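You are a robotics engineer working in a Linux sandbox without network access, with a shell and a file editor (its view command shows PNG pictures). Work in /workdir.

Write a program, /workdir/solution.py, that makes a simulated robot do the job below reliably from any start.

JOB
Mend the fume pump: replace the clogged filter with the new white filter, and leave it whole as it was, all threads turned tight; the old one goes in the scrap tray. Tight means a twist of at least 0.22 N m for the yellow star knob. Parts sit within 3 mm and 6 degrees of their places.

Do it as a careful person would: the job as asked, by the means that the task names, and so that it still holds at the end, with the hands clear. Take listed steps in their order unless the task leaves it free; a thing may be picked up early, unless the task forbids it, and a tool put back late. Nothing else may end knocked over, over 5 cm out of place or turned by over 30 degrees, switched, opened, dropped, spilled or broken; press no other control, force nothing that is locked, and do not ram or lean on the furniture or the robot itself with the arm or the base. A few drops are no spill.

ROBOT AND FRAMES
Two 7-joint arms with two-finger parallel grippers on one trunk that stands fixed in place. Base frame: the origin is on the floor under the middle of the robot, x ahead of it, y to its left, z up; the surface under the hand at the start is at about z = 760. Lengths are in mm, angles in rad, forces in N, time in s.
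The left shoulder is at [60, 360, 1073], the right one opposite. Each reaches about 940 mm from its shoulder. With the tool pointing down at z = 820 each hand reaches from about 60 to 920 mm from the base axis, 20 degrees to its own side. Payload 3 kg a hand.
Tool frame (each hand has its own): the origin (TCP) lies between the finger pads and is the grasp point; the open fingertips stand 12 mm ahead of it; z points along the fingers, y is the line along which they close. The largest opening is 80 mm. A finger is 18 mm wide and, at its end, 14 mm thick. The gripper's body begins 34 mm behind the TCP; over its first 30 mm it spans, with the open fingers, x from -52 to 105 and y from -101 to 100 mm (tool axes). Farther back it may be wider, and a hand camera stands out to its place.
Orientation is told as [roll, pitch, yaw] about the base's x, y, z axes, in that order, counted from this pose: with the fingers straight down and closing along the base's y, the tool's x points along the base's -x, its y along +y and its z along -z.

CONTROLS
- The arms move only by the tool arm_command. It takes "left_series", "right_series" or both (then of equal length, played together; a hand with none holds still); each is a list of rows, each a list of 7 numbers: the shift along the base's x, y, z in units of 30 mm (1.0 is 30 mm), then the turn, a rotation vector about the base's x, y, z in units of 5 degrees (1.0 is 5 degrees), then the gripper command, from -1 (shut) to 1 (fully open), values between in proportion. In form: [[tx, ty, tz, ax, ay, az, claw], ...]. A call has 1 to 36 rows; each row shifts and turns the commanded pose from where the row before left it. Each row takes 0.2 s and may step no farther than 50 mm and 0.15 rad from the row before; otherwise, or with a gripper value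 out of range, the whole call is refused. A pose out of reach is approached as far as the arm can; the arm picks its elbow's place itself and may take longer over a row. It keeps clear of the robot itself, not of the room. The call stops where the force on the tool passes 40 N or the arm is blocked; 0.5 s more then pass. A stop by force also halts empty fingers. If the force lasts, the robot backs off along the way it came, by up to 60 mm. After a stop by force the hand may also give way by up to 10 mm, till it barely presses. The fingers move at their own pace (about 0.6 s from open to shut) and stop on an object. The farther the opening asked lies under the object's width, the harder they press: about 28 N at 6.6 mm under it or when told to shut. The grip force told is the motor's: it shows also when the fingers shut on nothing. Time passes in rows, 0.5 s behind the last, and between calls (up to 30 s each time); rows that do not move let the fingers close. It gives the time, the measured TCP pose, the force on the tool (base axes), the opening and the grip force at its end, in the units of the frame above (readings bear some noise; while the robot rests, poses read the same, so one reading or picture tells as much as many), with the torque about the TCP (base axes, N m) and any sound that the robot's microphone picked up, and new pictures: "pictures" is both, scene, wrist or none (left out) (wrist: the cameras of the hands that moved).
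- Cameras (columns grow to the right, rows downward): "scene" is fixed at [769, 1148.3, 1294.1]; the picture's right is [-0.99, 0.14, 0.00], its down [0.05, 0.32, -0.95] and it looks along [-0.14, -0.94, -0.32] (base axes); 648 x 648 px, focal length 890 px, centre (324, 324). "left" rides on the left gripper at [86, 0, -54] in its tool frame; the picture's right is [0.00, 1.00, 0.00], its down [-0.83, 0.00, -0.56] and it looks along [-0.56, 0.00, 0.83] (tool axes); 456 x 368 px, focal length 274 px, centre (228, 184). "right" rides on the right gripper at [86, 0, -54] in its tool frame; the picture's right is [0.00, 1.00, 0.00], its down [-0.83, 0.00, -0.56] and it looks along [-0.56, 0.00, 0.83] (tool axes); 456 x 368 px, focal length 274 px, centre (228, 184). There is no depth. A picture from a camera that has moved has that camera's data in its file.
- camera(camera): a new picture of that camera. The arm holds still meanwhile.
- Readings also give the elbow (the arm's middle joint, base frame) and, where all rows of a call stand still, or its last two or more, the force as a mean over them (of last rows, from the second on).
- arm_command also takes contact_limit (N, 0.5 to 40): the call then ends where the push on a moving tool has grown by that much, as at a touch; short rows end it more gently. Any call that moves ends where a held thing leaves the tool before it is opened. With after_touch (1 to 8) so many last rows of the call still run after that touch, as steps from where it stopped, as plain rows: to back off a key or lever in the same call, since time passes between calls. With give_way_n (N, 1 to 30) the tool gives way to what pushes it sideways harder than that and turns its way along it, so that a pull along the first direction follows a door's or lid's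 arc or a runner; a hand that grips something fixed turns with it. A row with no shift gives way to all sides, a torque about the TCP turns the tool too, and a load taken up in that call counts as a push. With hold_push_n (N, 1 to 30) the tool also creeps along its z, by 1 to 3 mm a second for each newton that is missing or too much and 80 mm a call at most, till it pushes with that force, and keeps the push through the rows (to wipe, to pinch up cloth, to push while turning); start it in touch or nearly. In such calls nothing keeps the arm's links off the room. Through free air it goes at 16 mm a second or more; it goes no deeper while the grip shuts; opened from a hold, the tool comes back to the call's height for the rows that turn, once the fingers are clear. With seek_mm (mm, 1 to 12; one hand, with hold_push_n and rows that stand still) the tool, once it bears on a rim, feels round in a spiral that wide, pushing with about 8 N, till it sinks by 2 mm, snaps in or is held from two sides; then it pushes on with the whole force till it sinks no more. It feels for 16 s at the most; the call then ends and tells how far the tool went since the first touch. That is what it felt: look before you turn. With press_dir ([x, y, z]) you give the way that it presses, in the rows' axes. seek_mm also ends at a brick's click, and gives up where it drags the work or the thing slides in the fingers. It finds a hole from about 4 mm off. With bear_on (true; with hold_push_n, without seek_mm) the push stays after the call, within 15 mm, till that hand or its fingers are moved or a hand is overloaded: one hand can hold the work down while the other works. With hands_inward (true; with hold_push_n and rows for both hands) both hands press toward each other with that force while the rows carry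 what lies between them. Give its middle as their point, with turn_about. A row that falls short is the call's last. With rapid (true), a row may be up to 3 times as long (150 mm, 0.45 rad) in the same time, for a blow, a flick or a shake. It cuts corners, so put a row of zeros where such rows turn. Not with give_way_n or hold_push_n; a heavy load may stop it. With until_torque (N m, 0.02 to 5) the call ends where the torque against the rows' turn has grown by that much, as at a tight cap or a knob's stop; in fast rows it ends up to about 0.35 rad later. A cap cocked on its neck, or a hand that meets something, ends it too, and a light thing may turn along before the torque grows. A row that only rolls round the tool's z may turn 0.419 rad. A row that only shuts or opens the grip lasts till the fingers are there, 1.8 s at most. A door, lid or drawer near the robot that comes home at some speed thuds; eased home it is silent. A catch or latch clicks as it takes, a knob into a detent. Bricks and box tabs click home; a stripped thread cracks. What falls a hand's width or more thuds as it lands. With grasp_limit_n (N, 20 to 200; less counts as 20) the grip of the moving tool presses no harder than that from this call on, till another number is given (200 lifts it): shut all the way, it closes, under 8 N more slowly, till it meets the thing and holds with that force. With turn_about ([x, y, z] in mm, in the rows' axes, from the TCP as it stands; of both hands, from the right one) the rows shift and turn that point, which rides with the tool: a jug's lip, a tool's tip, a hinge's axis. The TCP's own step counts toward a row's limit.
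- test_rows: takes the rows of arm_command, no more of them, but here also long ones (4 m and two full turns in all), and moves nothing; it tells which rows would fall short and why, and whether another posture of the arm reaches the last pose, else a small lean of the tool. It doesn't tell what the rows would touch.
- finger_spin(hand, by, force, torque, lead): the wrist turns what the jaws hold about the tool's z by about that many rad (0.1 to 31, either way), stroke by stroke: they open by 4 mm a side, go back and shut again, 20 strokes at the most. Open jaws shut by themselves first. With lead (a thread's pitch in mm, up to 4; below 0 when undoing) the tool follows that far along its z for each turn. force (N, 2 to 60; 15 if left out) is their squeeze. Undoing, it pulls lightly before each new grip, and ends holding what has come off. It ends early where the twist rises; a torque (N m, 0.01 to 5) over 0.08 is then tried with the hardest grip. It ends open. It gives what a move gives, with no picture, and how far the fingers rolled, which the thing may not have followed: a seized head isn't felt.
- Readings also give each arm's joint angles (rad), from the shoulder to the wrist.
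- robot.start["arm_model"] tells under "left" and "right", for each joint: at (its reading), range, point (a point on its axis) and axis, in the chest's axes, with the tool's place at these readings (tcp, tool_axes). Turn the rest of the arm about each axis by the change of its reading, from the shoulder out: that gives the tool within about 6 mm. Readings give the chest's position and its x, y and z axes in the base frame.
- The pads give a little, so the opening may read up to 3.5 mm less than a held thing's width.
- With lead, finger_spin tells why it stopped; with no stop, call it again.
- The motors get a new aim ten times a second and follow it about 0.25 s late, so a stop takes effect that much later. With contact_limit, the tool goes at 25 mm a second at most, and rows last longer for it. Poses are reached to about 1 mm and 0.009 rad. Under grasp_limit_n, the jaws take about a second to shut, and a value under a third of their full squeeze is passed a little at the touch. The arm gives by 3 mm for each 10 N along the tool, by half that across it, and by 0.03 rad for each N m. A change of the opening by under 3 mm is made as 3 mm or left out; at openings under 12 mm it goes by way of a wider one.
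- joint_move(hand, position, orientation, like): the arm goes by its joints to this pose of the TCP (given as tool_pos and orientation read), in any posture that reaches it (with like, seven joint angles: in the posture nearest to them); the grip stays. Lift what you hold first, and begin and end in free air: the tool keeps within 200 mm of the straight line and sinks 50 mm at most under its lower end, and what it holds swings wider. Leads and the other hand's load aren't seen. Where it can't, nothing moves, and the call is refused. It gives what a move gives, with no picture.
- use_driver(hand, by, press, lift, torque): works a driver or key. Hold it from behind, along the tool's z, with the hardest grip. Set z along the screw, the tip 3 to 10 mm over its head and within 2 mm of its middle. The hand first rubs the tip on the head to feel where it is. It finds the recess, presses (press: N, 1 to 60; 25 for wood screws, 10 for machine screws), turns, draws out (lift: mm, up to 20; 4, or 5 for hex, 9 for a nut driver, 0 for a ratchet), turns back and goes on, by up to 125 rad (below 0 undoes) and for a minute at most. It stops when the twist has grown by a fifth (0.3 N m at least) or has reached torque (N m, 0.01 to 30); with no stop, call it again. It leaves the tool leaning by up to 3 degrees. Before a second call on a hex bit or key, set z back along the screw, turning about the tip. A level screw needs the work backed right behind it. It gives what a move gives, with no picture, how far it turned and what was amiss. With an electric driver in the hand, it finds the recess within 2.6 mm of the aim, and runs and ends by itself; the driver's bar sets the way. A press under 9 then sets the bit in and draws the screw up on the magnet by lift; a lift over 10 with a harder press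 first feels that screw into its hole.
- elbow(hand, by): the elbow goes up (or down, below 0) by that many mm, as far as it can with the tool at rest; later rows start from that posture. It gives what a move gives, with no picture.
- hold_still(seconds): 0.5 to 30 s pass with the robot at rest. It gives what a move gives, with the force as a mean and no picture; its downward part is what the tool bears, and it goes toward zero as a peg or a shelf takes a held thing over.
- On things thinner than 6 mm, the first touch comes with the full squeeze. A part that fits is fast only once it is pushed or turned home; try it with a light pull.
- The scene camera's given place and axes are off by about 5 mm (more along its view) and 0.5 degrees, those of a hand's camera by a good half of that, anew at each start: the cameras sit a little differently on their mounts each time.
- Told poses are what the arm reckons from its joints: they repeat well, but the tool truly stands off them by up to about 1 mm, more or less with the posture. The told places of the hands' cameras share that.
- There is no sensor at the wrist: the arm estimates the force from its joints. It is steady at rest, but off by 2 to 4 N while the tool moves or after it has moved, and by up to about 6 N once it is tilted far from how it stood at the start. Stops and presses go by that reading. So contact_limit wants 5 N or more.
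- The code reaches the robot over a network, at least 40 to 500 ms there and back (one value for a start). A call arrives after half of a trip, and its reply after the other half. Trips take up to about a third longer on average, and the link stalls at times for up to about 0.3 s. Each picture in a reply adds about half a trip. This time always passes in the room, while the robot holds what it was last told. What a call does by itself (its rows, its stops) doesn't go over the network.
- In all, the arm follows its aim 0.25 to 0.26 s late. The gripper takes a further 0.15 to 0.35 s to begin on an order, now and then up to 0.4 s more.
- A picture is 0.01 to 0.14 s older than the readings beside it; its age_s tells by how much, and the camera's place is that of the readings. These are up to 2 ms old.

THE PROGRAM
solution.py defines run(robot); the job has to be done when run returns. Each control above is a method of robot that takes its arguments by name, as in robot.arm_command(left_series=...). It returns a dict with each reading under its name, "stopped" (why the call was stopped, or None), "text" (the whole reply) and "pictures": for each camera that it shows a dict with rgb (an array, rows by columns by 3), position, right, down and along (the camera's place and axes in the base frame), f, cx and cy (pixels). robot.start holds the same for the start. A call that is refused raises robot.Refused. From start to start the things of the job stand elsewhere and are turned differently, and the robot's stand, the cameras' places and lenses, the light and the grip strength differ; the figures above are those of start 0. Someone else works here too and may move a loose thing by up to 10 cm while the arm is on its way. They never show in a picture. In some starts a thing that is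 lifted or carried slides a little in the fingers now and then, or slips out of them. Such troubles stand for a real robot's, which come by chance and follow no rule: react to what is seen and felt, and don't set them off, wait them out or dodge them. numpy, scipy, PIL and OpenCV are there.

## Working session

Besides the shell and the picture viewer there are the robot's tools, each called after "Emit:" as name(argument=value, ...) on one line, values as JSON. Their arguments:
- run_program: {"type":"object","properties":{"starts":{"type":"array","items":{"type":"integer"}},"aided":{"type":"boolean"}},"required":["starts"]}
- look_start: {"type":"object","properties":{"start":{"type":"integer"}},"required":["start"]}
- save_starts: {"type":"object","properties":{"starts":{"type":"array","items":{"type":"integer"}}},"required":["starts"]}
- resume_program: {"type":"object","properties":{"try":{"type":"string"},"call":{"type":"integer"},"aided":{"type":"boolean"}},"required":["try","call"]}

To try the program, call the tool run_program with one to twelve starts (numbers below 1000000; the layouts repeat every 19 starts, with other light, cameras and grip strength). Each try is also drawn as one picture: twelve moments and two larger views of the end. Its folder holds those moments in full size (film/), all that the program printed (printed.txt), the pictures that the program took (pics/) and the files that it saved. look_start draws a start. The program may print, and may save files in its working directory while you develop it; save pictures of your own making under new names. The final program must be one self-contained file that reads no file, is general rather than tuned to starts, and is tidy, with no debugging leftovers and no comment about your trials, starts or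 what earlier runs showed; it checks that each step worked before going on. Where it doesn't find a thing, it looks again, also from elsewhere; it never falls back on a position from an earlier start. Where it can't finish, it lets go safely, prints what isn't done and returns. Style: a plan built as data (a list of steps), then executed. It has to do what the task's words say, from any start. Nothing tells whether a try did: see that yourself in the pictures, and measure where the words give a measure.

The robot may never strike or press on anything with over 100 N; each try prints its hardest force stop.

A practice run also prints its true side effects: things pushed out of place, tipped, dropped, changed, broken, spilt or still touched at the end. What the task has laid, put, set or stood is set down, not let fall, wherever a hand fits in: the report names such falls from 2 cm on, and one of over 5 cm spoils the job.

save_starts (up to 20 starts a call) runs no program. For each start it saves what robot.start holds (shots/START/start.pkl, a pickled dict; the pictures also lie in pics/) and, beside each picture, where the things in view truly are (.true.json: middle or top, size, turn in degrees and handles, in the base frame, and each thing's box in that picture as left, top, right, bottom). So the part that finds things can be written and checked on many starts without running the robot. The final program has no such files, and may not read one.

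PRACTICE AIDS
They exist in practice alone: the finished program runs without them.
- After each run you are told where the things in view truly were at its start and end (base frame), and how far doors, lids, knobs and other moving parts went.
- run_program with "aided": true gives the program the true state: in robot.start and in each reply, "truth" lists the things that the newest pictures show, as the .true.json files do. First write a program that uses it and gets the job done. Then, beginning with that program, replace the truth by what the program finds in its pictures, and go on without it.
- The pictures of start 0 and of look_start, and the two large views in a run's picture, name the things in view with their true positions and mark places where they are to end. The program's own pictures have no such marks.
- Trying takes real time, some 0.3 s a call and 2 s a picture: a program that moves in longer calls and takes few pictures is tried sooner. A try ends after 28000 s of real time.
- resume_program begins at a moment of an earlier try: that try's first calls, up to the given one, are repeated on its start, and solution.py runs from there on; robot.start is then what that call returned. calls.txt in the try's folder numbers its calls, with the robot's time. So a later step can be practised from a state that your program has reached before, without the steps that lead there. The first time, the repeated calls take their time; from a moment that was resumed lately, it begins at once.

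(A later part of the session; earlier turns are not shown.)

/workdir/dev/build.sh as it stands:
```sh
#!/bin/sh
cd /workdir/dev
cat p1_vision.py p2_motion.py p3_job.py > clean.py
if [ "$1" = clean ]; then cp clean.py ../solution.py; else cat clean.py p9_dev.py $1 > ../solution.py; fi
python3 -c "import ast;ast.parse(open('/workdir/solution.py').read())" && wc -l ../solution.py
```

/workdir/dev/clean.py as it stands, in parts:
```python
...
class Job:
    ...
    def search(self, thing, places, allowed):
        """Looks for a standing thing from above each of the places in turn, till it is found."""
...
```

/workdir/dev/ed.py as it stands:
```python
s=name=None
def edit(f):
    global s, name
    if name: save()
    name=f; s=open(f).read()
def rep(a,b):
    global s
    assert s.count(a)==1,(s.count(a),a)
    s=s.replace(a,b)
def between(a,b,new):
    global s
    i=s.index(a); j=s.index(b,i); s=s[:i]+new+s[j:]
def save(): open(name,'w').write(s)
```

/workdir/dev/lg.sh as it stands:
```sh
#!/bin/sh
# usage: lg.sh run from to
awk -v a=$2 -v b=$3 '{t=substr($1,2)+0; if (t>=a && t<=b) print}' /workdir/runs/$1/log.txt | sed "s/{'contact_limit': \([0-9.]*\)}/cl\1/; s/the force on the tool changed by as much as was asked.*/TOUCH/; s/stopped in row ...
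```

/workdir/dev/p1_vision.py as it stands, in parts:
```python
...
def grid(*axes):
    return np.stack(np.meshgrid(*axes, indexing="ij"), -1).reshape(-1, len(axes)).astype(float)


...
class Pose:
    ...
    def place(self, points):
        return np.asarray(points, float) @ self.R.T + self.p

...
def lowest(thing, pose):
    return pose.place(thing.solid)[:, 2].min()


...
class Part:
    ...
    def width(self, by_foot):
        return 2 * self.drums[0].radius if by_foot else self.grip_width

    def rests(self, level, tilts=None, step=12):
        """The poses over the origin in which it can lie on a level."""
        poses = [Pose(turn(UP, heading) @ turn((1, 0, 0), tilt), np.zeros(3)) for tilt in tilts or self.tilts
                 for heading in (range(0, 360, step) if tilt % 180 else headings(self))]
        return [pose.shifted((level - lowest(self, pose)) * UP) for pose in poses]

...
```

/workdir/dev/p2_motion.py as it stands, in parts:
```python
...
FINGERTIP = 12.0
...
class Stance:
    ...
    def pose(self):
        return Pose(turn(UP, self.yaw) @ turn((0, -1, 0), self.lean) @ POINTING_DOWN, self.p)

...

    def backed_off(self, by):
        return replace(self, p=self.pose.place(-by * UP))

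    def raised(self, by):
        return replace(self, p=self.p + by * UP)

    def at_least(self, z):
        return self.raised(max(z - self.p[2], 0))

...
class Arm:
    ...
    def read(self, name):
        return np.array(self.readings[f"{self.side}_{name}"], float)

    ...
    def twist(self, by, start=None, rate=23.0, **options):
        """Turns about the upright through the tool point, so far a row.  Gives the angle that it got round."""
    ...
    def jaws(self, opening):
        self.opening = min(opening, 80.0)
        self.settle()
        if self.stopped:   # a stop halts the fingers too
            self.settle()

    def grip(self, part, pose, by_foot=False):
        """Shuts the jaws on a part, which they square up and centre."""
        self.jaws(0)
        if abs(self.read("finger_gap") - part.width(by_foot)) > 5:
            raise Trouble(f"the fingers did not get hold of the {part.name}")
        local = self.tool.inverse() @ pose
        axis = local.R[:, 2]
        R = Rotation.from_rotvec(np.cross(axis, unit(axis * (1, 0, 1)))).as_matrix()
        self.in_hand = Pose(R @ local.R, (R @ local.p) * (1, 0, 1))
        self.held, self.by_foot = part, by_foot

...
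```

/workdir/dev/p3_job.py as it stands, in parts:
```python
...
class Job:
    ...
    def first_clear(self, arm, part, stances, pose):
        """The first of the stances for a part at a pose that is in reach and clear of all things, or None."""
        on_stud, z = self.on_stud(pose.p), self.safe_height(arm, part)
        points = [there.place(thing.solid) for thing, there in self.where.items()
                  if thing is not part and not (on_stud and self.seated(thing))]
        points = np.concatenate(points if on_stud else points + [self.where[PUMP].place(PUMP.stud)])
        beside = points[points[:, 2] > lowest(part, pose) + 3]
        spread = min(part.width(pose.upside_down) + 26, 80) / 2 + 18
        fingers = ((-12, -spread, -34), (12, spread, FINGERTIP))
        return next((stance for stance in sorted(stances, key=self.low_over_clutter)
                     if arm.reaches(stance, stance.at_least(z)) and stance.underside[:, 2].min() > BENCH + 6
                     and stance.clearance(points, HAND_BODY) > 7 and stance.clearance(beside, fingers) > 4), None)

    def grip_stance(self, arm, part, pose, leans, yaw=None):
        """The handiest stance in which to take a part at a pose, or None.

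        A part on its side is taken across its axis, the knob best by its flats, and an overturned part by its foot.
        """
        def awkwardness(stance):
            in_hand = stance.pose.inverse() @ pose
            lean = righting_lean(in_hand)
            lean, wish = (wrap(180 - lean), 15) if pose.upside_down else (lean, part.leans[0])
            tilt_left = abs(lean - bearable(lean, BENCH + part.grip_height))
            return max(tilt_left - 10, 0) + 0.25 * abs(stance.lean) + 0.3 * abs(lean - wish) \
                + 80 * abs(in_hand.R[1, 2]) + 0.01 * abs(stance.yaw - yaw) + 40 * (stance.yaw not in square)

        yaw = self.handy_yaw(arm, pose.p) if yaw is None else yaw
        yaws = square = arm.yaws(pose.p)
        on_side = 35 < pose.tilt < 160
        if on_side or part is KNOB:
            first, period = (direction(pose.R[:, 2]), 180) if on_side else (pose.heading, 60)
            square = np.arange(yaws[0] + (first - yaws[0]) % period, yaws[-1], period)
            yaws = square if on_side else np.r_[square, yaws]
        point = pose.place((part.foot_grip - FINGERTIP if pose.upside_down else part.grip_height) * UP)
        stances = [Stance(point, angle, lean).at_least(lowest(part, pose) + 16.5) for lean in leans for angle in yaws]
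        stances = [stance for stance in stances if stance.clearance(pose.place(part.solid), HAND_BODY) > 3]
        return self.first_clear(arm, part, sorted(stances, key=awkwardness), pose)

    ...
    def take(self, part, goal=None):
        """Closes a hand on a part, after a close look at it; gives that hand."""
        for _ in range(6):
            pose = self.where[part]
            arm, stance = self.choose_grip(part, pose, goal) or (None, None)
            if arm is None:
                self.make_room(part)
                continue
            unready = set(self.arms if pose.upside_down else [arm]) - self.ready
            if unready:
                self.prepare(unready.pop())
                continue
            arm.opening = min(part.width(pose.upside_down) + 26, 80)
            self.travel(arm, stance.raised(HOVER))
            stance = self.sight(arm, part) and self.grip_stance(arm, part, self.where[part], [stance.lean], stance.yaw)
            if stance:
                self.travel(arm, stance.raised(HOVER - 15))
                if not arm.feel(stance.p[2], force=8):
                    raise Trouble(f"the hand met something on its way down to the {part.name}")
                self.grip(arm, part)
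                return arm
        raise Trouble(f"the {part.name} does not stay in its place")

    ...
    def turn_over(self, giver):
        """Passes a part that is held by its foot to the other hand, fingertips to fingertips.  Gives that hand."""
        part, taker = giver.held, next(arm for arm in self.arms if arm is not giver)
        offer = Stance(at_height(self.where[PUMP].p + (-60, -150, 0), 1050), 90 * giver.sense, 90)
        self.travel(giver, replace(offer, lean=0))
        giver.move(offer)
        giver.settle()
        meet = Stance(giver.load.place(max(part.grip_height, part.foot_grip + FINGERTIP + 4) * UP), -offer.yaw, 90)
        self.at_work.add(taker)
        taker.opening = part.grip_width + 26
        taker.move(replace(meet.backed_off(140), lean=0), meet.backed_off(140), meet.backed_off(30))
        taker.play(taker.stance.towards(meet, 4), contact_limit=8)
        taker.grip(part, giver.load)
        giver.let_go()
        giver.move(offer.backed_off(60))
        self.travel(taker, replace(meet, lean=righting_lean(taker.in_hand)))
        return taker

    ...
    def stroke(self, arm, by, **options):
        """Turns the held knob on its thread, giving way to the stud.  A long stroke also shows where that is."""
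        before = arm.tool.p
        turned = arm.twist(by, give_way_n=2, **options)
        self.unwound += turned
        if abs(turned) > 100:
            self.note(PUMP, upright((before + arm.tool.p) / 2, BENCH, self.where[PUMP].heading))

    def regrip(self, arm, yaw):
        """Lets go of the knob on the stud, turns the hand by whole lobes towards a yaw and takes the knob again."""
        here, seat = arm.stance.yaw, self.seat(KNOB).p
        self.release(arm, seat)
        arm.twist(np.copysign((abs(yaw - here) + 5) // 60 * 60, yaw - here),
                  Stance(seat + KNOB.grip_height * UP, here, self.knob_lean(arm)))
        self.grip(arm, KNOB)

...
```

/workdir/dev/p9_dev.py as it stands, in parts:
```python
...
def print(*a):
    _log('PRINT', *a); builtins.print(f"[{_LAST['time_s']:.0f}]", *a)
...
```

```bash
cd /workdir/dev; python3 - <<'E'
from ed import *
edit('p1_vision.py')
rep('''    def rests(self, level''','''    def opening(self, by_foot=False):
        return min(self.width(by_foot) + 20, 80)

    def rests(self, level''')
edit('p2_motion.py')
rep('''    def backed_off(self, by):''','''    def tips_over(self, z):
        """This stance, raised so far that no corner of a fingertip is under height z."""
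        return self.raised(max(z - self.pose.place(grid((-9, 9), (0,), (FINGERTIP,)))[:, 2].min(), 0))

    def backed_off(self, by):''')
rep('''        self.jaws(0)
        if abs(self.read("finger_gap") - part.width(by_foot)) > 5:
''','''        self.jaws(0)
        if abs(self.read("finger_gap") - part.width(by_foot)) > 5:
            self.jaws(self.read("finger_gap") + 16)
''')
edit('p3_job.py')
rep('''spread = min(part.width(pose.upside_down) + 26, 80) / 2 + 18''','''spread = part.opening(pose.upside_down) / 2 + 18''')
rep('''.at_least(lowest(part, pose) + 16.5) for''','''.tips_over(lowest(part, pose) + 4.5) for''')
rep('''arm.opening = min(part.width(pose.upside_down) + 26, 80)''','''arm.opening = part.opening(pose.upside_down)''')
rep('''taker.opening = part.grip_width + 26''','''taker.opening = part.opening()''')
save()
E
./build.sh; OMP_NUM_THREADS=1 timeout 500 python3 mock.py 0 9 10 | grep -v "^grip\|^release"
```

```text
1535 ../solution.py
The pump is mended.
0 [735.  20.] t=537 calls=250 pics=40 tq=0.48 fir(-54,-176)y18l30 dir(-90,-295)y8l0 cor(-55,-455)y-7l0 knr(10,-295)y7l0
The pump is mended.
9 [785.  20.] t=789 calls=322 pics=40 tq=0.48 fir(-1,-122)y60l30 dir(50,-240)y-40l15 cor(15,-410)y-2l15 knr(-45,-250)y11l15
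The pump is mended.
10 [785. -80.] t=551 calls=262 pics=40 tq=0.56 fir(-93,-177)y9l30 dir(30,-155)y69l0 cor(-50,-420)y-12l0 knr(15,-260)y2l0
```

Emit:
run_program(starts=[332,351,370,333,324,325,326,327,328,329,330,331])

```text
start 332: the program ran to its end; ended at 803 s after 336 calls; force stops 0; side effects: none; picture: runs/025_start332/film.png
truly, at the start (base frame, mm): white filter middle [784.0, -102.0, 782.0], turned -153.0 degrees; clamp disc middle [785.0, 20.0, 877.0], turned -90.0 degrees; clear cover middle [785.0, 20.0, 861.0], turned -90.0 degrees; yellow star knob middle [785.0, 20.0, 912.0], turned -90.0 degrees; clogged filter middle [785.0, 20.0, 848.0], turned -90.0 degrees; scrap tray top [815.0, 265.0, 762.0], turned -90.0 degrees
truly, at the end (base frame, mm): white filter middle [784.0, 17.0, 848.0], turned 172.0 degrees; clamp disc middle [785.0, 17.0, 877.0], turned 3.0 degrees; clear cover middle [785.0, 17.0, 860.0], turned -88.0 degrees; yellow star knob middle [785.0, 17.0, 912.0], turned -31.0 degrees; clogged filter middle [814.0, 265.0, 784.0], turned -72.0 degrees; scrap tray top [815.0, 265.0, 762.0], turned -90.0 degrees
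truly, parts that move: cell tester button slides from 0 (shut) to 7 (open) mm: -0 at the start, -0 to -0 on the way, -0 at the end; parts scale tare button slides from 0 (shut) to 2 (open) mm: -0 at the start, -0 to -0 on the way, -0 at the end; reflow plate dial turns from 0 (shut) to 120 (open) degrees: 0 at the start, 0 to 0 on the way, 0 at the end; cell tester contact slides from 0 (shut) to 7 (open) mm: -0 at the start, -0 to -0 on the way, -0 at the end
[318] Trouble with the step 'set the clamp disc aside': the clamp disc has slipped out of the fingers.
[803] The pump is mended.

start 351: the program ran to its end; ended at 726 s after 320 calls; force stops 0; side effects: none; picture: runs/025_start351/film.png
truly, at the start (base frame, mm): white filter middle [784.0, -102.0, 782.0], turned -153.0 degrees; clamp disc middle [785.0, 20.0, 877.0], turned -90.0 degrees; clear cover middle [785.0, 20.0, 861.0], turned -90.0 degrees; yellow star knob middle [785.0, 20.0, 912.0], turned -90.0 degrees; clogged filter middle [785.0, 20.0, 848.0], turned -90.0 degrees; scrap tray top [815.0, 265.0, 762.0], turned -90.0 degrees; scrap tray middle [815.0, 265.0, 770.0], turned -90.0 degrees
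truly, at the end (base frame, mm): white filter middle [787.0, 16.0, 848.0], turned -139.0 degrees; clamp disc middle [787.0, 16.0, 877.0], turned 11.0 degrees; clear cover middle [787.0, 16.0, 860.0], turned -91.0 degrees; yellow star knob middle [787.0, 16.0, 912.0], turned -36.0 degrees; clogged filter middle [812.0, 265.0, 784.0], turned -71.0 degrees; scrap tray top [816.0, 265.0, 762.0], turned -90.0 degrees
truly, parts that move: cell tester button slides from 0 (shut) to 7 (open) mm: -0 at the start, -0 to -0 on the way, -0 at the end; parts scale tare button slides from 0 (shut) to 2 (open) mm: -0 at the start, -0 to -0 on the way, -0 at the end; reflow plate dial turns from 0 (shut) to 120 (open) degrees: 0 at the start, 0 to 0 on the way, 0 at the end; cell tester contact slides from 0 (shut) to 7 (open) mm: -0 at the start, -0 to -0 on the way, -0 at the end
[726] The pump is mended.

start 370: the program ran to its end; ended at 728 s after 320 calls; force stops 0; side effects: none; picture: runs/025_start370/film.png
truly, at the start (base frame, mm): white filter middle [784.0, -102.0, 782.0], turned -153.0 degrees; clamp disc middle [785.0, 20.0, 877.0], turned -90.0 degrees; clear cover middle [785.0, 20.0, 861.0], turned -90.0 degrees; yellow star knob middle [785.0, 20.0, 912.0], turned -90.0 degrees; clogged filter middle [785.0, 20.0, 848.0], turned -90.0 degrees; scrap tray top [815.0, 265.0, 762.0], turned -90.0 degrees; scrap tray middle [815.0, 265.0, 770.0], turned -90.0 degrees; fume pump middle [785.0, 57.0, 836.0], turned -90.0 degrees; cross screwdriver middle [925.0, 260.0, 772.0], turned -87.0 degrees
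truly, at the end (base frame, mm): white filter middle [785.0, 17.0, 848.0], turned -139.0 degrees; clamp disc middle [785.0, 17.0, 877.0], turned -81.0 degrees; clear cover middle [785.0, 17.0, 860.0], turned -93.0 degrees; yellow star knob middle [785.0, 17.0, 912.0], turned -56.0 degrees; clogged filter middle [814.0, 265.0, 784.0], turned -71.0 degrees; scrap tray top [816.0, 265.0, 762.0], turned -90.0 degrees
truly, parts that move: cell tester button slides from 0 (shut) to 7 (open) mm: -0 at the start, -0 to -0 on the way, -0 at the end; parts scale tare button slides from 0 (shut) to 2 (open) mm: -0 at the start, -0 to -0 on the way, -0 at the end; reflow plate dial turns from 0 (shut) to 120 (open) degrees: 0 at the start, 0 to 0 on the way, 0 at the end; cell tester contact slides from 0 (shut) to 7 (open) mm: -0 at the start, -0 to -0 on the way, -0 at the end
[728] The pump is mended.

start 333: the program ran to its end; ended at 537 s after 257 calls; force stops 0; side effects: none; picture: runs/025_start333/film.png
truly, at the start (base frame, mm): white filter middle [692.0, -257.0, 782.0], turned -141.0 degrees; clamp disc middle [785.0, -80.0, 877.0], turned -90.0 degrees; clear cover middle [785.0, -80.0, 861.0], turned -90.0 degrees; yellow star knob middle [785.0, -80.0, 912.0], turned -90.0 degrees; clogged filter middle [785.0, -80.0, 848.0], turned -90.0 degrees; scrap tray top [815.0, 165.0, 762.0], turned -90.0 degrees
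truly, at the end (base frame, mm): white filter middle [786.0, -82.0, 848.0], turned -131.0 degrees; clamp disc middle [786.0, -82.0, 877.0], turned -91.0 degrees; clear cover middle [786.0, -83.0, 860.0], turned -92.0 degrees; yellow star knob middle [786.0, -83.0, 912.0], turned 71.0 degrees; clogged filter middle [813.0, 166.0, 784.0], turned -73.0 degrees; scrap tray top [815.0, 165.0, 762.0], turned -90.0 degrees
truly, parts that move: cell tester button slides from 0 (shut) to 7 (open) mm: -0 at the start, -0 to -0 on the way, -0 at the end; parts scale tare button slides from 0 (shut) to 2 (open) mm: -0 at the start, -0 to -0 on the way, -0 at the end; reflow plate dial turns from 0 (shut) to 120 (open) degrees: 0 at the start, 0 to 0 on the way, 0 at the end
[537] The pump is mended.

start 324: the program ran to its end; ended at 608 s after 244 calls; force stops 0; side effects: none; picture: runs/025_start324/film.png
truly, at the start (base frame, mm): white filter middle [564.0, -106.0, 782.0], turned 4.0 degrees; clamp disc middle [635.0, 20.0, 877.0], turned -90.0 degrees; clear cover middle [635.0, 20.0, 861.0], turned -90.0 degrees; yellow star knob middle [635.0, 20.0, 912.0], turned -90.0 degrees; clogged filter middle [635.0, 20.0, 848.0], turned -90.0 degrees; scrap tray top [665.0, 265.0, 762.0], turned -90.0 degrees; scrap tray middle [665.0, 265.0, 770.0], turned -90.0 degrees; magnifying glass middle [980.0, -60.0, 1129.0], turned -90.0 degrees; hex key middle [765.0, -140.0, 762.0], turned -85.0 degrees; cross screwdriver middle [775.0, 260.0, 772.0], turned -87.0 degrees; fume pump middle [635.0, 57.0, 836.0], turned -90.0 degrees; marker pen middle [765.0, -300.0, 769.0], turned -94.0 degrees; parts scale tare button middle [784.0, 405.0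, 779.0], slid to -0.0 (shut 0.0, open 2.0)
truly, at the end (base frame, mm): white filter middle [635.0, 19.0, 848.0], turned 10.0 degrees; clamp disc middle [636.0, 19.0, 877.0], turned -34.0 degrees; clear cover middle [636.0, 18.0, 860.0], turned -92.0 degrees; yellow star knob middle [635.0, 18.0, 912.0], turned -31.0 degrees; clogged filter middle [663.0, 264.0, 784.0], turned -68.0 degrees; scrap tray top [665.0, 265.0, 762.0], turned -90.0 degrees
truly, parts that move: parts scale tare button slides from 0 (shut) to 2 (open) mm: -0 at the start, -0 to -0 on the way, -0 at the end; cell tester button slides from 0 (shut) to 7 (open) mm: -0 at the start, -0 to -0 on the way, -0 at the end; reflow plate dial turns from 0 (shut) to 120 (open) degrees: 0 at the start, 0 to 0 on the way, 0 at the end; cell tester contact slides from 0 (shut) to 7 (open) mm: -0 at the start, -0 to -0 on the way, -0 at the end
[608] The pump is mended.

start 325: the program ran to its end; ended at 550 s after 289 calls; force stops 0; side effects: none; picture: runs/025_start325/film.png
truly, at the start (base frame, mm): white filter middle [783.0, -186.0, 782.0], turned -103.0 degrees; clamp disc middle [735.0, -30.0, 877.0], turned -90.0 degrees; clear cover middle [735.0, -30.0, 861.0], turned -90.0 degrees; yellow star knob middle [735.0, -30.0, 912.0], turned -90.0 degrees; clogged filter middle [735.0, -30.0, 848.0], turned -90.0 degrees; scrap tray top [765.0, 215.0, 762.0], turned -90.0 degrees; scrap tray middle [765.0, 215.0, 770.0], turned -90.0 degrees; fume pump middle [735.0, 7.0, 836.0], turned -90.0 degrees
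truly, at the end (base frame, mm): white filter middle [735.0, -31.0, 848.0], turned -112.0 degrees; clamp disc middle [735.0, -31.0, 877.0], turned -43.0 degrees; clear cover middle [735.0, -32.0, 860.0], turned -93.0 degrees; yellow star knob middle [735.0, -32.0, 912.0], turned 30.0 degrees; clogged filter middle [765.0, 216.0, 784.0], turned -71.0 degrees; scrap tray top [765.0, 215.0, 762.0], turned -90.0 degrees
truly, parts that move: cell tester button slides from 0 (shut) to 7 (open) mm: -0 at the start, -0 to -0 on the way, -0 at the end; parts scale tare button slides from 0 (shut) to 2 (open) mm: -0 at the start, -0 to -0 on the way, -0 at the end; reflow plate dial turns from 0 (shut) to 120 (open) degrees: 0 at the start, 0 to 0 on the way, 0 at the end; cell tester contact slides from 0 (shut) to 7 (open) mm: -0 at the start, -0 to -0 on the way, -0 at the end
[550] The pump is mended.

start 326: the program ran to its end; ended at 545 s after 259 calls; force stops 0; side effects: none; picture: runs/025_start326/film.png
truly, at the start (base frame, mm): white filter middle [489.0, -95.0, 782.0], turned 102.0 degrees; clamp disc middle [585.0, 20.0, 877.0], turned -90.0 degrees; clear cover middle [585.0, 20.0, 861.0], turned -90.0 degrees; yellow star knob middle [585.0, 20.0, 912.0], turned -90.0 degrees; clogged filter middle [585.0, 20.0, 848.0], turned -90.0 degrees; scrap tray top [615.0, 265.0, 762.0], turned -90.0 degrees; safety goggles middle [1010.0, -280.0, 1157.0], turned -90.0 degrees; hex key middle [715.0, -140.0, 762.0], turned -85.0 degrees; marker pen middle [715.0, -300.0, 769.0], turned -94.0 degrees; fume pump middle [585.0, 57.0, 836.0], turned -90.0 degrees; scrap tray middle [615.0, 265.0, 770.0], turned -90.0 degrees; cooling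 tray middle [800.0, -80.0, 768.0], turned -90.0 degrees; pasted lamp board middle [780.0, -280.0, 762.0], turned -98.0 degrees
truly, at the end (base frame, mm): white filter middle [584.0, 18.0, 848.0], turned 104.0 degrees; clamp disc middle [585.0, 19.0, 877.0], turned -92.0 degrees; clear cover middle [585.0, 19.0, 860.0], turned -93.0 degrees; yellow star knob middle [585.0, 18.0, 912.0], turned -33.0 degrees; clogged filter middle [613.0, 265.0, 784.0], turned -66.0 degrees; scrap tray top [615.0, 265.0, 762.0], turned -90.0 degrees; scrap tray middle [615.0, 265.0, 770.0], turned -90.0 degrees; parts scale tare button middle [734.0, 405.0, 779.0], slid to -0.0 (shut 0.0, open 2.0); aa battery middle [736.0, -516.0, 767.0], turned -104.0 degrees
truly, parts that move: parts scale tare button slides from 0 (shut) to 2 (open) mm: -0 at the start, -0 to -0 on the way, -0 at the end; cell tester button slides from 0 (shut) to 7 (open) mm: -0 at the start, -0 to -0 on the way, -0 at the end; reflow plate dial turns from 0 (shut) to 120 (open) degrees: 0 at the start, 0 to 0 on the way, 0 at the end; cell tester contact slides from 0 (shut) to 7 (open) mm: -0 at the start, -0 to -0 on the way, -0 at the end
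[544] The pump is mended.

start 327: the program ran to its end; ended at 518 s after 256 calls; force stops 0; side effects: none; picture: runs/025_start327/film.png
truly, at the start (base frame, mm): white filter middle [657.0, -131.0, 782.0], turned 168.0 degrees; clamp disc middle [735.0, 20.0, 877.0], turned -90.0 degrees; clear cover middle [735.0, 20.0, 861.0], turned -90.0 degrees; yellow star knob middle [735.0, 20.0, 912.0], turned -90.0 degrees; clogged filter middle [735.0, 20.0, 848.0], turned -90.0 degrees; scrap tray top [765.0, 265.0, 762.0], turned -90.0 degrees; scrap tray middle [765.0, 265.0, 770.0], turned -90.0 degrees; fume pump middle [735.0, 57.0, 836.0], turned -90.0 degrees
truly, at the end (base frame, mm): white filter middle [734.0, 20.0, 848.0], turned 175.0 degrees; clamp disc middle [735.0, 19.0, 877.0], turned -85.0 degrees; clear cover middle [735.0, 19.0, 860.0], turned -92.0 degrees; yellow star knob middle [734.0, 19.0, 912.0], turned 32.0 degrees; clogged filter middle [763.0, 266.0, 784.0], turned -71.0 degrees; scrap tray top [766.0, 265.0, 762.0], turned -90.0 degrees
truly, parts that move: cell tester button slides from 0 (shut) to 7 (open) mm: -0 at the start, -0 to -0 on the way, -0 at the end; parts scale tare button slides from 0 (shut) to 2 (open) mm: -0 at the start, -0 to -0 on the way, -0 at the end; reflow plate dial turns from 0 (shut) to 120 (open) degrees: 0 at the start, 0 to 0 on the way, 0 at the end; cell tester contact slides from 0 (shut) to 7 (open) mm: -0 at the start, -0 to -0 on the way, -0 at the end
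[518] The pump is mended.

start 328: the program ran to its end; ended at 589 s after 245 calls; force stops 0; side effects: none; picture: runs/025_start328/film.png
truly, at the start (base frame, mm): white filter middle [817.0, -163.0, 782.0], turned -50.0 degrees; clamp disc middle [735.0, 20.0, 877.0], turned -90.0 degrees; clear cover middle [735.0, 20.0, 861.0], turned -90.0 degrees; yellow star knob middle [735.0, 20.0, 912.0], turned -90.0 degrees; clogged filter middle [735.0, 20.0, 848.0], turned -90.0 degrees; scrap tray top [765.0, 265.0, 762.0], turned -90.0 degrees
truly, at the end (base frame, mm): white filter middle [734.0, 17.0, 848.0], turned -38.0 degrees; clamp disc middle [735.0, 18.0, 877.0], turned -85.0 degrees; clear cover middle [735.0, 19.0, 860.0], turned -94.0 degrees; yellow star knob middle [734.0, 18.0, 912.0], turned 21.0 degrees; clogged filter middle [762.0, 266.0, 784.0], turned -71.0 degrees; scrap tray top [765.0, 265.0, 762.0], turned -90.0 degrees
truly, parts that move: cell tester button slides from 0 (shut) to 7 (open) mm: -0 at the start, -0 to -0 on the way, -0 at the end; parts scale tare button slides from 0 (shut) to 2 (open) mm: -0 at the start, -0 to -0 on the way, -0 at the end; reflow plate dial turns from 0 (shut) to 120 (open) degrees: 0 at the start, 0 to 0 on the way, 0 at the end; cell tester contact slides from 0 (shut) to 7 (open) mm: -0 at the start, -0 to -0 on the way, -0 at the end
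[589] The pump is mended.

start 329: the program ran to its end; ended at 516 s after 254 calls; force stops 0; side effects: none; picture: runs/025_start329/film.png
truly, at the start (base frame, mm): white filter middle [729.0, -105.0, 782.0], turned 22.0 degrees; clamp disc middle [735.0, 20.0, 877.0], turned -90.0 degrees; clear cover middle [735.0, 20.0, 861.0], turned -90.0 degrees; yellow star knob middle [735.0, 20.0, 912.0], turned -90.0 degrees; clogged filter middle [735.0, 20.0, 848.0], turned -90.0 degrees; scrap tray top [765.0, 265.0, 762.0], turned -90.0 degrees; scrap tray middle [765.0, 265.0, 770.0], turned -90.0 degrees; fume pump middle [735.0, 57.0, 836.0], turned -90.0 degrees
truly, at the end (base frame, mm): white filter middle [734.0, 19.0, 848.0], turned 26.0 degrees; clamp disc middle [734.0, 19.0, 877.0], turned -87.0 degrees; clear cover middle [734.0, 19.0, 860.0], turned -95.0 degrees; yellow star knob middle [733.0, 19.0, 912.0], turned 21.0 degrees; clogged filter middle [761.0, 265.0, 784.0], turned -70.0 degrees; scrap tray top [766.0, 265.0, 762.0], turned -90.0 degrees
truly, parts that move: cell tester button slides from 0 (shut) to 7 (open) mm: -0 at the start, -0 to -0 on the way, -0 at the end; parts scale tare button slides from 0 (shut) to 2 (open) mm: -0 at the start, -0 to -0 on the way, -0 at the end; reflow plate dial turns from 0 (shut) to 120 (open) degrees: 0 at the start, 0 to 0 on the way, 0 at the end; cell tester contact slides from 0 (shut) to 7 (open) mm: -0 at the start, -0 to -0 on the way, -0 at the end
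[516] The pump is mended.

start 330: the program ran to its end; ended at 540 s after 251 calls; force stops 0; side effects: none; picture: runs/025_start330/film.png
truly, at the start (base frame, mm): white filter middle [658.0, -251.0, 782.0], turned 43.0 degrees; clamp disc middle [635.0, 20.0, 877.0], turned -90.0 degrees; clear cover middle [635.0, 20.0, 861.0], turned -90.0 degrees; yellow star knob middle [635.0, 20.0, 912.0], turned -90.0 degrees; clogged filter middle [635.0, 20.0, 848.0], turned -90.0 degrees; scrap tray top [665.0, 265.0, 762.0], turned -90.0 degrees; marker pen middle [765.0, -300.0, 769.0], turned -94.0 degrees; safety goggles middle [1060.0, -280.0, 1157.0], turned -90.0 degrees; magnifying glass middle [980.0, -60.0, 1129.0], turned -90.0 degrees; fume pump middle [635.0, 57.0, 836.0], turned -90.0 degrees; hex key middle [765.0, -140.0, 762.0], turned -85.0 degrees; scrap tray middle [665.0, 265.0, 770.0], turned -90.0 degrees; pasted lamp board middle [830.0, -280.0, 762.0], turned -98.0 degrees; cell tester button middle [846.0, -456.0, 784.0], slid to -0.0 (shut 0.0, open 7.0); reflow plate dial middle [917.0, -278.0, 785.0], turned to 0.0 degrees (shut 0.0, open 120.0)
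truly, at the end (base frame, mm): white filter middle [634.0, 19.0, 848.0], turned 76.0 degrees; clear cover middle [634.0, 19.0, 860.0], turned -93.0 degrees; clogged filter middle [662.0, 266.0, 784.0], turned -68.0 degrees; scrap tray top [666.0, 265.0, 762.0], turned -90.0 degrees
truly, parts that move: cell tester button slides from 0 (shut) to 7 (open) mm: -0 at the start, -0 to -0 on the way, -0 at the end; reflow plate dial turns from 0 (shut) to 120 (open) degrees: 0 at the start, 0 to 0 on the way, 0 at the end; parts scale tare button slides from 0 (shut) to 2 (open) mm: -0 at the start, -0 to -0 on the way, -0 at the end; cell tester contact slides from 0 (shut) to 7 (open) mm: -0 at the start, -0 to -0 on the way, -0 at the end
[540] The pump is mended.

start 331: the program ran to its end; ended at 562 s after 257 calls; force stops 0; side effects: none; picture: runs/025_start331/film.png
truly, at the start (base frame, mm): white filter middle [733.0, -190.0, 782.0], turned 110.0 degrees; clamp disc middle [685.0, 20.0, 877.0], turned -90.0 degrees; clear cover middle [685.0, 20.0, 861.0], turned -90.0 degrees; yellow star knob middle [685.0, 20.0, 912.0], turned -90.0 degrees; clogged filter middle [685.0, 20.0, 848.0], turned -90.0 degrees; scrap tray top [715.0, 265.0, 762.0], turned -90.0 degrees; scrap tray middle [715.0, 265.0, 770.0], turned -90.0 degrees
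truly, at the end (base frame, mm): white filter middle [685.0, 18.0, 848.0], turned 102.0 degrees; clamp disc middle [684.0, 18.0, 877.0], turned -84.0 degrees; clear cover middle [685.0, 18.0, 860.0], turned -94.0 degrees; yellow star knob middle [684.0, 18.0, 912.0], turned -47.0 degrees; clogged filter middle [712.0, 264.0, 784.0], turned -70.0 degrees; scrap tray top [716.0, 265.0, 762.0], turned -90.0 degrees
truly, parts that move: cell tester button slides from 0 (shut) to 7 (open) mm: -0 at the start, -0 to -0 on the way, -0 at the end; parts scale tare button slides from 0 (shut) to 2 (open) mm: -0 at the start, -0 to -0 on the way, -0 at the end; reflow plate dial turns from 0 (shut) to 120 (open) degrees: 0 at the start, 0 to 0 on the way, 0 at the end; cell tester contact slides from 0 (shut) to 7 (open) mm: -0 at the start, -0 to -0 on the way, -0 at the end
[562] The pump is mended.
```

```bash
cd /workdir/dev; for s in 351 370 328 333 327; do echo == $s; grep -E "STEP|seek_near fume|CAL" ../runs/025_start$s/log.txt | sed 's/.*STEP /| /; s/.*seek_near fume pump \[ *\([-0-9.]*\) *\([-0-9.]*\).*head \([-0-9]*\).*/(\1,\2)/; s/.*CAL \[[^]]*\] \[ *\([-0-9.]*\) *\([-0-9.]*\).*/CAL(\1,\2)/; s/| \([a-z]*\) the \([a-z]*\).*/|\1 \2/' | tr '\n' ' '; echo; done; ./lg.sh 025_start351 40 100 150 | cut -c1-150
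```

```text
== 351
|find pump (786.8,22.2) (785.4,18.4) (783.4,19.8) CAL(785.7,20.4) |find scrap |find new |unscrew knob (785.4,20.2) |set knob |set cover (787.9,19.3) |set clamp (787.8,19.1) |put clogged (785.4,18.7) (789.8,19.9) (787.6,21.9) CAL(787.5,19.7) (787.5,19.3) |fit new (788.2,19.3) (787.8,19.1) |put clamp (787.9,19.) (788.,19.) |put cover (787.8,19.2) (787.9,19.1) |screw knob (787.9,19.2) (788.1,16.2) 
== 370
|find pump (784.2,19.8) (785.,20.1) (785.6,20.3) CAL(784.7,20.1) |find scrap |find new |unscrew knob (784.6,20.1) |set knob |set cover (785.2,19.4) |set clamp (785.6,19.4) |put clogged (784.5,19.7) (786.6,17.3) (788.1,18.7) CAL(785.7,19.) (785.6,19.2) |fit new (785.4,18.9) (785.3,19.1) |put clamp (785.2,19.3) (785.4,19.4) |put cover (785.3,19.2) (785.4,19.3) |screw knob (785.2,19.3) (785.,17.2) 
== 328
|find pump (732.7,19.5) (737.1,23.2) (737.9,19.1) CAL(735.,20.6) |find scrap |find new |unscrew knob (734.8,20.6) |set knob |set cover (735.5,20.3) |set clamp (735.5,20.2) |put clogged (737.8,15.7) (734.9,23.3) (731.1,19.1) CAL(735.4,18.9) (735.6,18.4) |fit new (735.5,19.9) (735.7,20.2) |put clamp (735.5,20.3) (735.6,20.2) |put cover (735.2,20.1) (735.4,20.1) |screw knob (735.4,20.2) (734.1,19.) 
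== 333
|find pump (783.8,-73.3) (789.3,-84.5) (781.6,-84.3) CAL(785.4,-79.6) |find scrap |find new |unscrew knob (784.9,-79.8) |set knob |set cover (785.1,-80.) |set clamp (785.3,-80.) |put clogged (782.2,-81.6) (787.3,-81.2) (785.3,-78.9) CAL(784.5,-80.5) (785.2,-80.8) |fit new (785.2,-80.2) (785.4,-80.8) |put clamp (785.4,-80.1) (785.3,-79.8) |put cover (785.4,-80.) (785.4,-80.) |screw knob (785.4,-80.1) (786.1,-82.2) 
== 327
|find pump (735.3,20.4) (735.4,18.6) (734.3,19.) CAL(735.,19.5) |find scrap |find new |unscrew knob (735.4,19.6) |set knob |set cover (735.,19.2) |set clamp (735.,19.1) |put clogged (732.5,20.5) (736.2,20.5) (734.8,22.1) CAL(734.,20.8) (734.2,21.3) |fit new (734.5,19.) (734.6,19.1) |put clamp (734.9,19.1) (734.8,19.4) |put cover (735.,19.3) (734.8,19.) |screw knob (735.1,19.3) (734.4,18.5) 
[40.7 #19] pic 7 right [785.2,20.1,964.6] gap 52.0
[40.7 #19] seek_near fume pump [785.4 20.2 835.5] head 0 tilt 0.0 r=0.72 (0.1s) 
[40.7 #19] seek_near knob [784.4 20.1 911.7] head 31 tilt 0.0 r=0.68 (0.4s) 
[43.0 #20] r 6 [786.6,20.4,949.2] [ 0.1 -14.9 -29. ] F [-0.7,0.6,-0.3] T -0.04 gap 52.0 J [ 0.6 1. -0.1 -0.1] e[ 1. 0.1 -0.2] 
[45.2 #21] r 8 cl8 [786.3,19.6,919.9] [ 0.2 -14.9 -28.9] F [-0.9,-0.8,0.7] T -0.06 gap 52.0 J [ 0.6 1. -0.1 -0.1] 
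[46.9 #22] r 1 [786.2,19.2,919.9] [ -0.4 -14.9 -28.8] F [-4.2,-3.2,0.9] T -0.02 gap 30.8 J [ 0.6 1.1 -0.1 -0.1] e[ 0. -0.8 0.2] 
[50.9 #23] r 17 {'give_way_n': 2} [785.2,21.1,920.1] [ -0.5 -14.9 87.8] F [-1.9,-1.0,2.5] T -0.05 gap 30.8 J [ 0.2 1.1 0.4 -0.2] 
[52.0 #24] r 1 [785.3,21.0,920.2] [ -0.5 -14.9 87.7] F [0.5,-1.0,2.4] T -0.1 gap 47.8 J [ 0.2 1.1 0.4 -0.2] e[ 0.1 -0.1 0.1] 
[56.0 #25] r 17 [785.3,20.6,918.7] [ 0.2 -15.4 -32.4] F [0.3,-0.5,1.2] T 0.03 gap 47.8 J [ 0.6 1.1 -0.2 -0.1] e[-0.3 0.4 0.4] 
[57.6 #26] r 1 [785.1,20.1,918.5] [ 0. -15.4 -32.3] F [-4.4,-3.3,2.4] T 0.04 gap 31.0 J [ 0.6 1.1 -0.2 -0.1] e[-0.4 -0.3 -0. ] 
[61.6 #27] r 17 {'give_way_n': 2} [785.3,19.8,918.7] [ -0.2 -15.5 87.8] F [1.4,-1.2,2.6] T 0.02 gap 31.0 J [ 0.2 1.1 0.4 -0.2] 
[63.0 #28] r 1 [785.8,20.2,917.6] [ -0.1 -15.4 87.8] F [0.6,0.9,0.0] T -0.07 gap 48.0 J [ 0.2 1.1 0.4 -0.2] e[ 0.5 0.4 -1.1] 
[66.9 #29] r 17 [785.8,19.9,919.3] [ -0.1 -15.4 -32.6] F [-0.4,0.3,1.2] T -0.09 gap 48.0 J [ 0.6 1.1 -0.2 -0.1] e[ 0.4 -0.2 0.6] 
[68.6 #30] r 1 [785.5,19.7,918.2] [ -0.2 -15.4 -32.2] F [2.9,1.3,0.8] T 0.0 gap 30.8 J [ 0.6 1.1 -0.2 -0.1] e[-0.1 -0.3 -0.8] 
[72.8 #31] r 18 {'give_way_n': 2} [785.3,20.4,918.4] [ -0.2 -15.4 87.7] F [-1.7,-1.3,1.5] T -0.08 gap 30.8 J [ 0.2 1.1 0.4 -0.1] 
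[73.9 #32] r 1 [785.3,20.3,918.4] [ -0.2 -15.4 87.6] F [0.8,-0.4,0.8] T -0.11 gap 47.8 J [ 0.2 1.1 0.4 -0.1] e[ 0. -0.1 0. ] 
[77.9 #33] r 17 [784.4,20.2,919.8] [ 0.4 -14.9 -32.4] F [0.7,1.1,1.0] T 0.01 gap 47.8 J [ 0.6 1.1 -0.2 -0.1] e[-1. 0.1 0.8] 
[79.7 #34] r 1 [785.2,19.7,919.8] [ 0.4 -14.9 -32.1] F [4.5,1.4,0.6] T -0.04 gap 30.8 J [ 0.6 1.1 -0.2 -0.1] e[ 0.3 -0.4 0.4] 
[83.7 #35] r 17 {'give_way_n': 2} [785.7,19.9,920.2] [ 0.4 -15. 87.5] F [4.6,0.0,1.1] T -0.1 gap 30.8 J [ 0.2 1.1 0.4 -0.1] 
[85.7 #36] r 1 [785.7,20.0,920.1] [ 0.6 -15. 87.6] F [0.5,-0.8,1.0] T -0.1 gap 47.8 J [ 0.2 1.1 0.4 -0.1] e[ 0. 0.1 -0.1] 
[89.8 #37] r 17 [785.8,19.4,918.6] [ -0.1 -15.1 -32.5] F [-0.6,0.3,1.7] T 0.0 gap 47.8 J [ 0.6 1.1 -0.2 -0.1] e[ 0.4 -0.5 -0.7] 
[91.4 #38] r 1 [785.9,19.5,919.7] [ -0.5 -15.1 -32.3] F [1.5,1.1,1.3] T 0.02 gap 30.8 J [ 0.6 1.1 -0.2 -0.1] e[ 0.3 -0.2 0.7] 
[95.6 #39] r 18 {'give_way_n': 2} [785.8,19.7,920.1] [ -0.5 -15.2 87.9] F [-0.1,-0.4,0.9] T -0.01 gap 30.8 J [ 0.2 1.1 0.4 -0.1] 
[96.6 #40] r 1 [785.8,19.7,920.0] [ -0.5 -15.2 87.8] F [-0.7,-0.2,0.9] T -0.05 gap 47.8 J [ 0.2 1.1 0.4 -0.1] e[ 0. 0. -0.1] 
```

```bash
cd /workdir/dev; cat > drift.py <<'E'
import re,sys
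for run in sys.argv[1:]:
    out=[];on=False
    for l in open(f'/workdir/runs/{run}/log.txt'):
        if 'STEP' in l: on='screw the knob' in l; 
        if 'STEP' in l and on: out.append('|')
        m=re.search(r"\} \[([-\d.]+), ([-\d.]+), ([-\d.]+)\] \[[^\]]*\] F \[([-\d.]+), ([-\d.]+).* T ([-\d.]+)",l)
        if on and m and 'give_way' in l: out.append(f"{float(m[1])%50-35:.1f},{(float(m[2])+30+25)%50-25:.1f}")
        elif on and m and 'until' in l: out.append(f"[{float(m[1])%50-35:.1f},{(float(m[2])+30+25)%50-25:.1f} F{float(m[4]):.0f},{float(m[5]):.0f} T{m[6]}]")
    print(run,' '.join(out))
E
python3 drift.py 025_start351 025_start370 025_start333
```

```text
025_start351 | 0.2,1.1 0.3,-0.2 0.3,0.4 0.7,-0.1 0.8,-0.3 0.7,-0.5 0.7,-1.0 0.9,-0.2 0.5,-1.0 1.1,-1.0 0.6,0.2 1.2,-0.9 1.3,-1.4 1.6,-0.9 1.4,-0.2 2.1,-1.8 2.0,-2.1 1.8,-2.0 1.4,-1.4 | 2.3,-1.1 2.3,-1.6 2.0,-1.2 2.3,-1.3 1.6,-1.4 2.0,-1.4 1.5,-1.3 1.1,-1.1 1.4,-1.4 1.5,-1.8 2.2,-2.3 2.9,-2.6 3.2,-2.9 2.7,-2.6 2.4,-2.5 2.4,-2.5 2.5,-2.6 2.5,-2.6 2.6,-2.8 2.6,-2.8 2.3,-2.5 2.4,-2.5 2.4,-2.6 2.4,-2.7 2.4,-2.7 2.3,-2.8 2.3,-2.3 2.4,-2.3 2.5,-2.3 2.5,-2.4 2.5,-2.5 2.5,-2.6 2.1,-3.1 2.0,-3.0 1.8,-2.8 1.9,-2.7 2.0,-2.7 2.1,-2.5 2.8,-2.0 3.2,-2.2 [3.3,-2.4 F-4,-4 T0.2] [3.4,-2.6 F4,1 T0.2] [3.7,-3.1 F-4,-4 T-0.18] [3.7,-3.2 F3,-1 T0.48] [3.6,-3.3 F4,-0 T-0.32] [3.5,-3.6 F0,1 T0.46] [3.2,-3.6 F-3,-3 T-0.43] [2.9,-3.9 F1,2 T0.5]
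025_start370 | -0.2,0.6 0.2,0.3 -0.2,-0.9 0.0,-0.6 0.1,0.2 0.0,-0.2 0.1,0.2 0.1,0.0 0.3,-1.0 0.2,-0.6 0.3,-0.9 0.3,-0.4 0.2,-0.3 0.2,-0.7 0.2,-0.9 0.2,-0.9 0.5,-0.6 0.2,-1.1 0.1,-0.6 | -0.7,0.1 0.0,-0.1 -0.3,-0.2 0.2,-0.8 0.5,-0.8 0.5,-1.0 0.7,-1.4 1.1,-1.3 1.0,-1.5 0.7,-1.4 0.7,-1.3 0.3,-1.2 0.5,-1.2 0.6,-1.6 0.7,-2.2 0.5,-2.1 0.4,-1.9 0.4,-1.9 0.3,-1.7 0.5,-1.5 0.5,-2.4 0.4,-2.3 0.3,-2.1 0.3,-1.8 0.3,-1.6 0.4,-1.5 0.6,-2.4 0.5,-2.3 0.3,-2.0 0.3,-1.9 0.3,-1.7 0.3,-1.6 0.7,-2.5 [0.7,-2.5 F-1,-1 T-0.07] 0.5,-2.4 0.3,-2.2 0.0,-2.1 0.0,-1.9 0.0,-1.7 0.1,-1.6 0.6,-2.4 0.5,-2.3 0.5,-2.2 [0.5,-2.2 F-3,-2 T0.07] 0.4,-2.1 [0.3,-2.3 F0,1 T0.44] [0.1,-2.5 F1,1 T-0.12] [0.1,-2.6 F-2,0 T-0.6] [0.3,-2.6 F0,0 T0.65]
025_start333 | -1.0,0.0 -1.1,-0.1 -0.6,-0.1 -0.6,-0.1 -0.1,0.3 -0.2,0.0 -0.3,-0.2 0.4,0.0 0.2,-0.1 -0.1,0.0 | -0.9,-0.9 -0.2,-0.2 0.5,-0.6 0.9,-1.1 0.2,-1.3 [0.2,-1.3 F-0,-1 T-0.05] 1.0,-1.6 0.8,-1.2 0.9,-1.9 1.0,-1.5 [1.0,-1.5 F5,-0 T-0.09] 0.7,-1.6 0.8,-1.5 0.8,-1.6 0.8,-1.6 0.8,-1.6 0.7,-1.7 0.9,-1.6 1.1,-1.7 0.8,-1.6 0.8,-1.6 0.8,-1.6 0.8,-1.6 0.7,-1.6 0.4,-1.9 [0.4,-1.8 F1,-0 T0.02] [0.4,-1.8 F-0,-0 T0.03] 0.4,-1.7 0.5,-1.7 0.6,-1.6 0.7,-1.6 0.8,-1.6 [0.7,-1.6 F4,-0 T-0.16] 0.9,-1.6 1.1,-1.5 1.1,-1.6 1.2,-1.7 1.1,-1.8 1.1,-1.9 1.1,-2.0 0.8,-1.7 [0.8,-1.7 F2,-2 T-0.04] 0.8,-1.6 [0.8,-1.6 F0,-2 T0.09] 0.7,-1.6 [0.8,-1.7 F1,0 T0.48] [0.6,-2.1 F-2,-3 T-0.33] [0.6,-2.4 F-2,-5 T0.68]
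```

```bash
cd /workdir/dev; cp p3_job.py old/p3_run025.py; python3 - <<'E'
from ed import *
edit('p3_job.py')
between('''        """Turns the held knob on its thread, giving way to the stud.  A long''','''    def regrip''','''        """Turns the held knob on its thread, giving way to the stud."""
        self.unwound += arm.twist(by, give_way_n=2, **options)

''')
save()
E
./build.sh; OMP_NUM_THREADS=1 timeout 500 python3 mock.py 0 | grep -v "^grip\|^release"
```

```text
1531 ../solution.py
The pump is mended.
0 [735.  20.] t=537 calls=250 pics=40 tq=0.52 fir(-54,-176)y18l30 dir(-90,-295)y8l0 cor(-55,-455)y-7l0 knr(10,-295)y7l0
```

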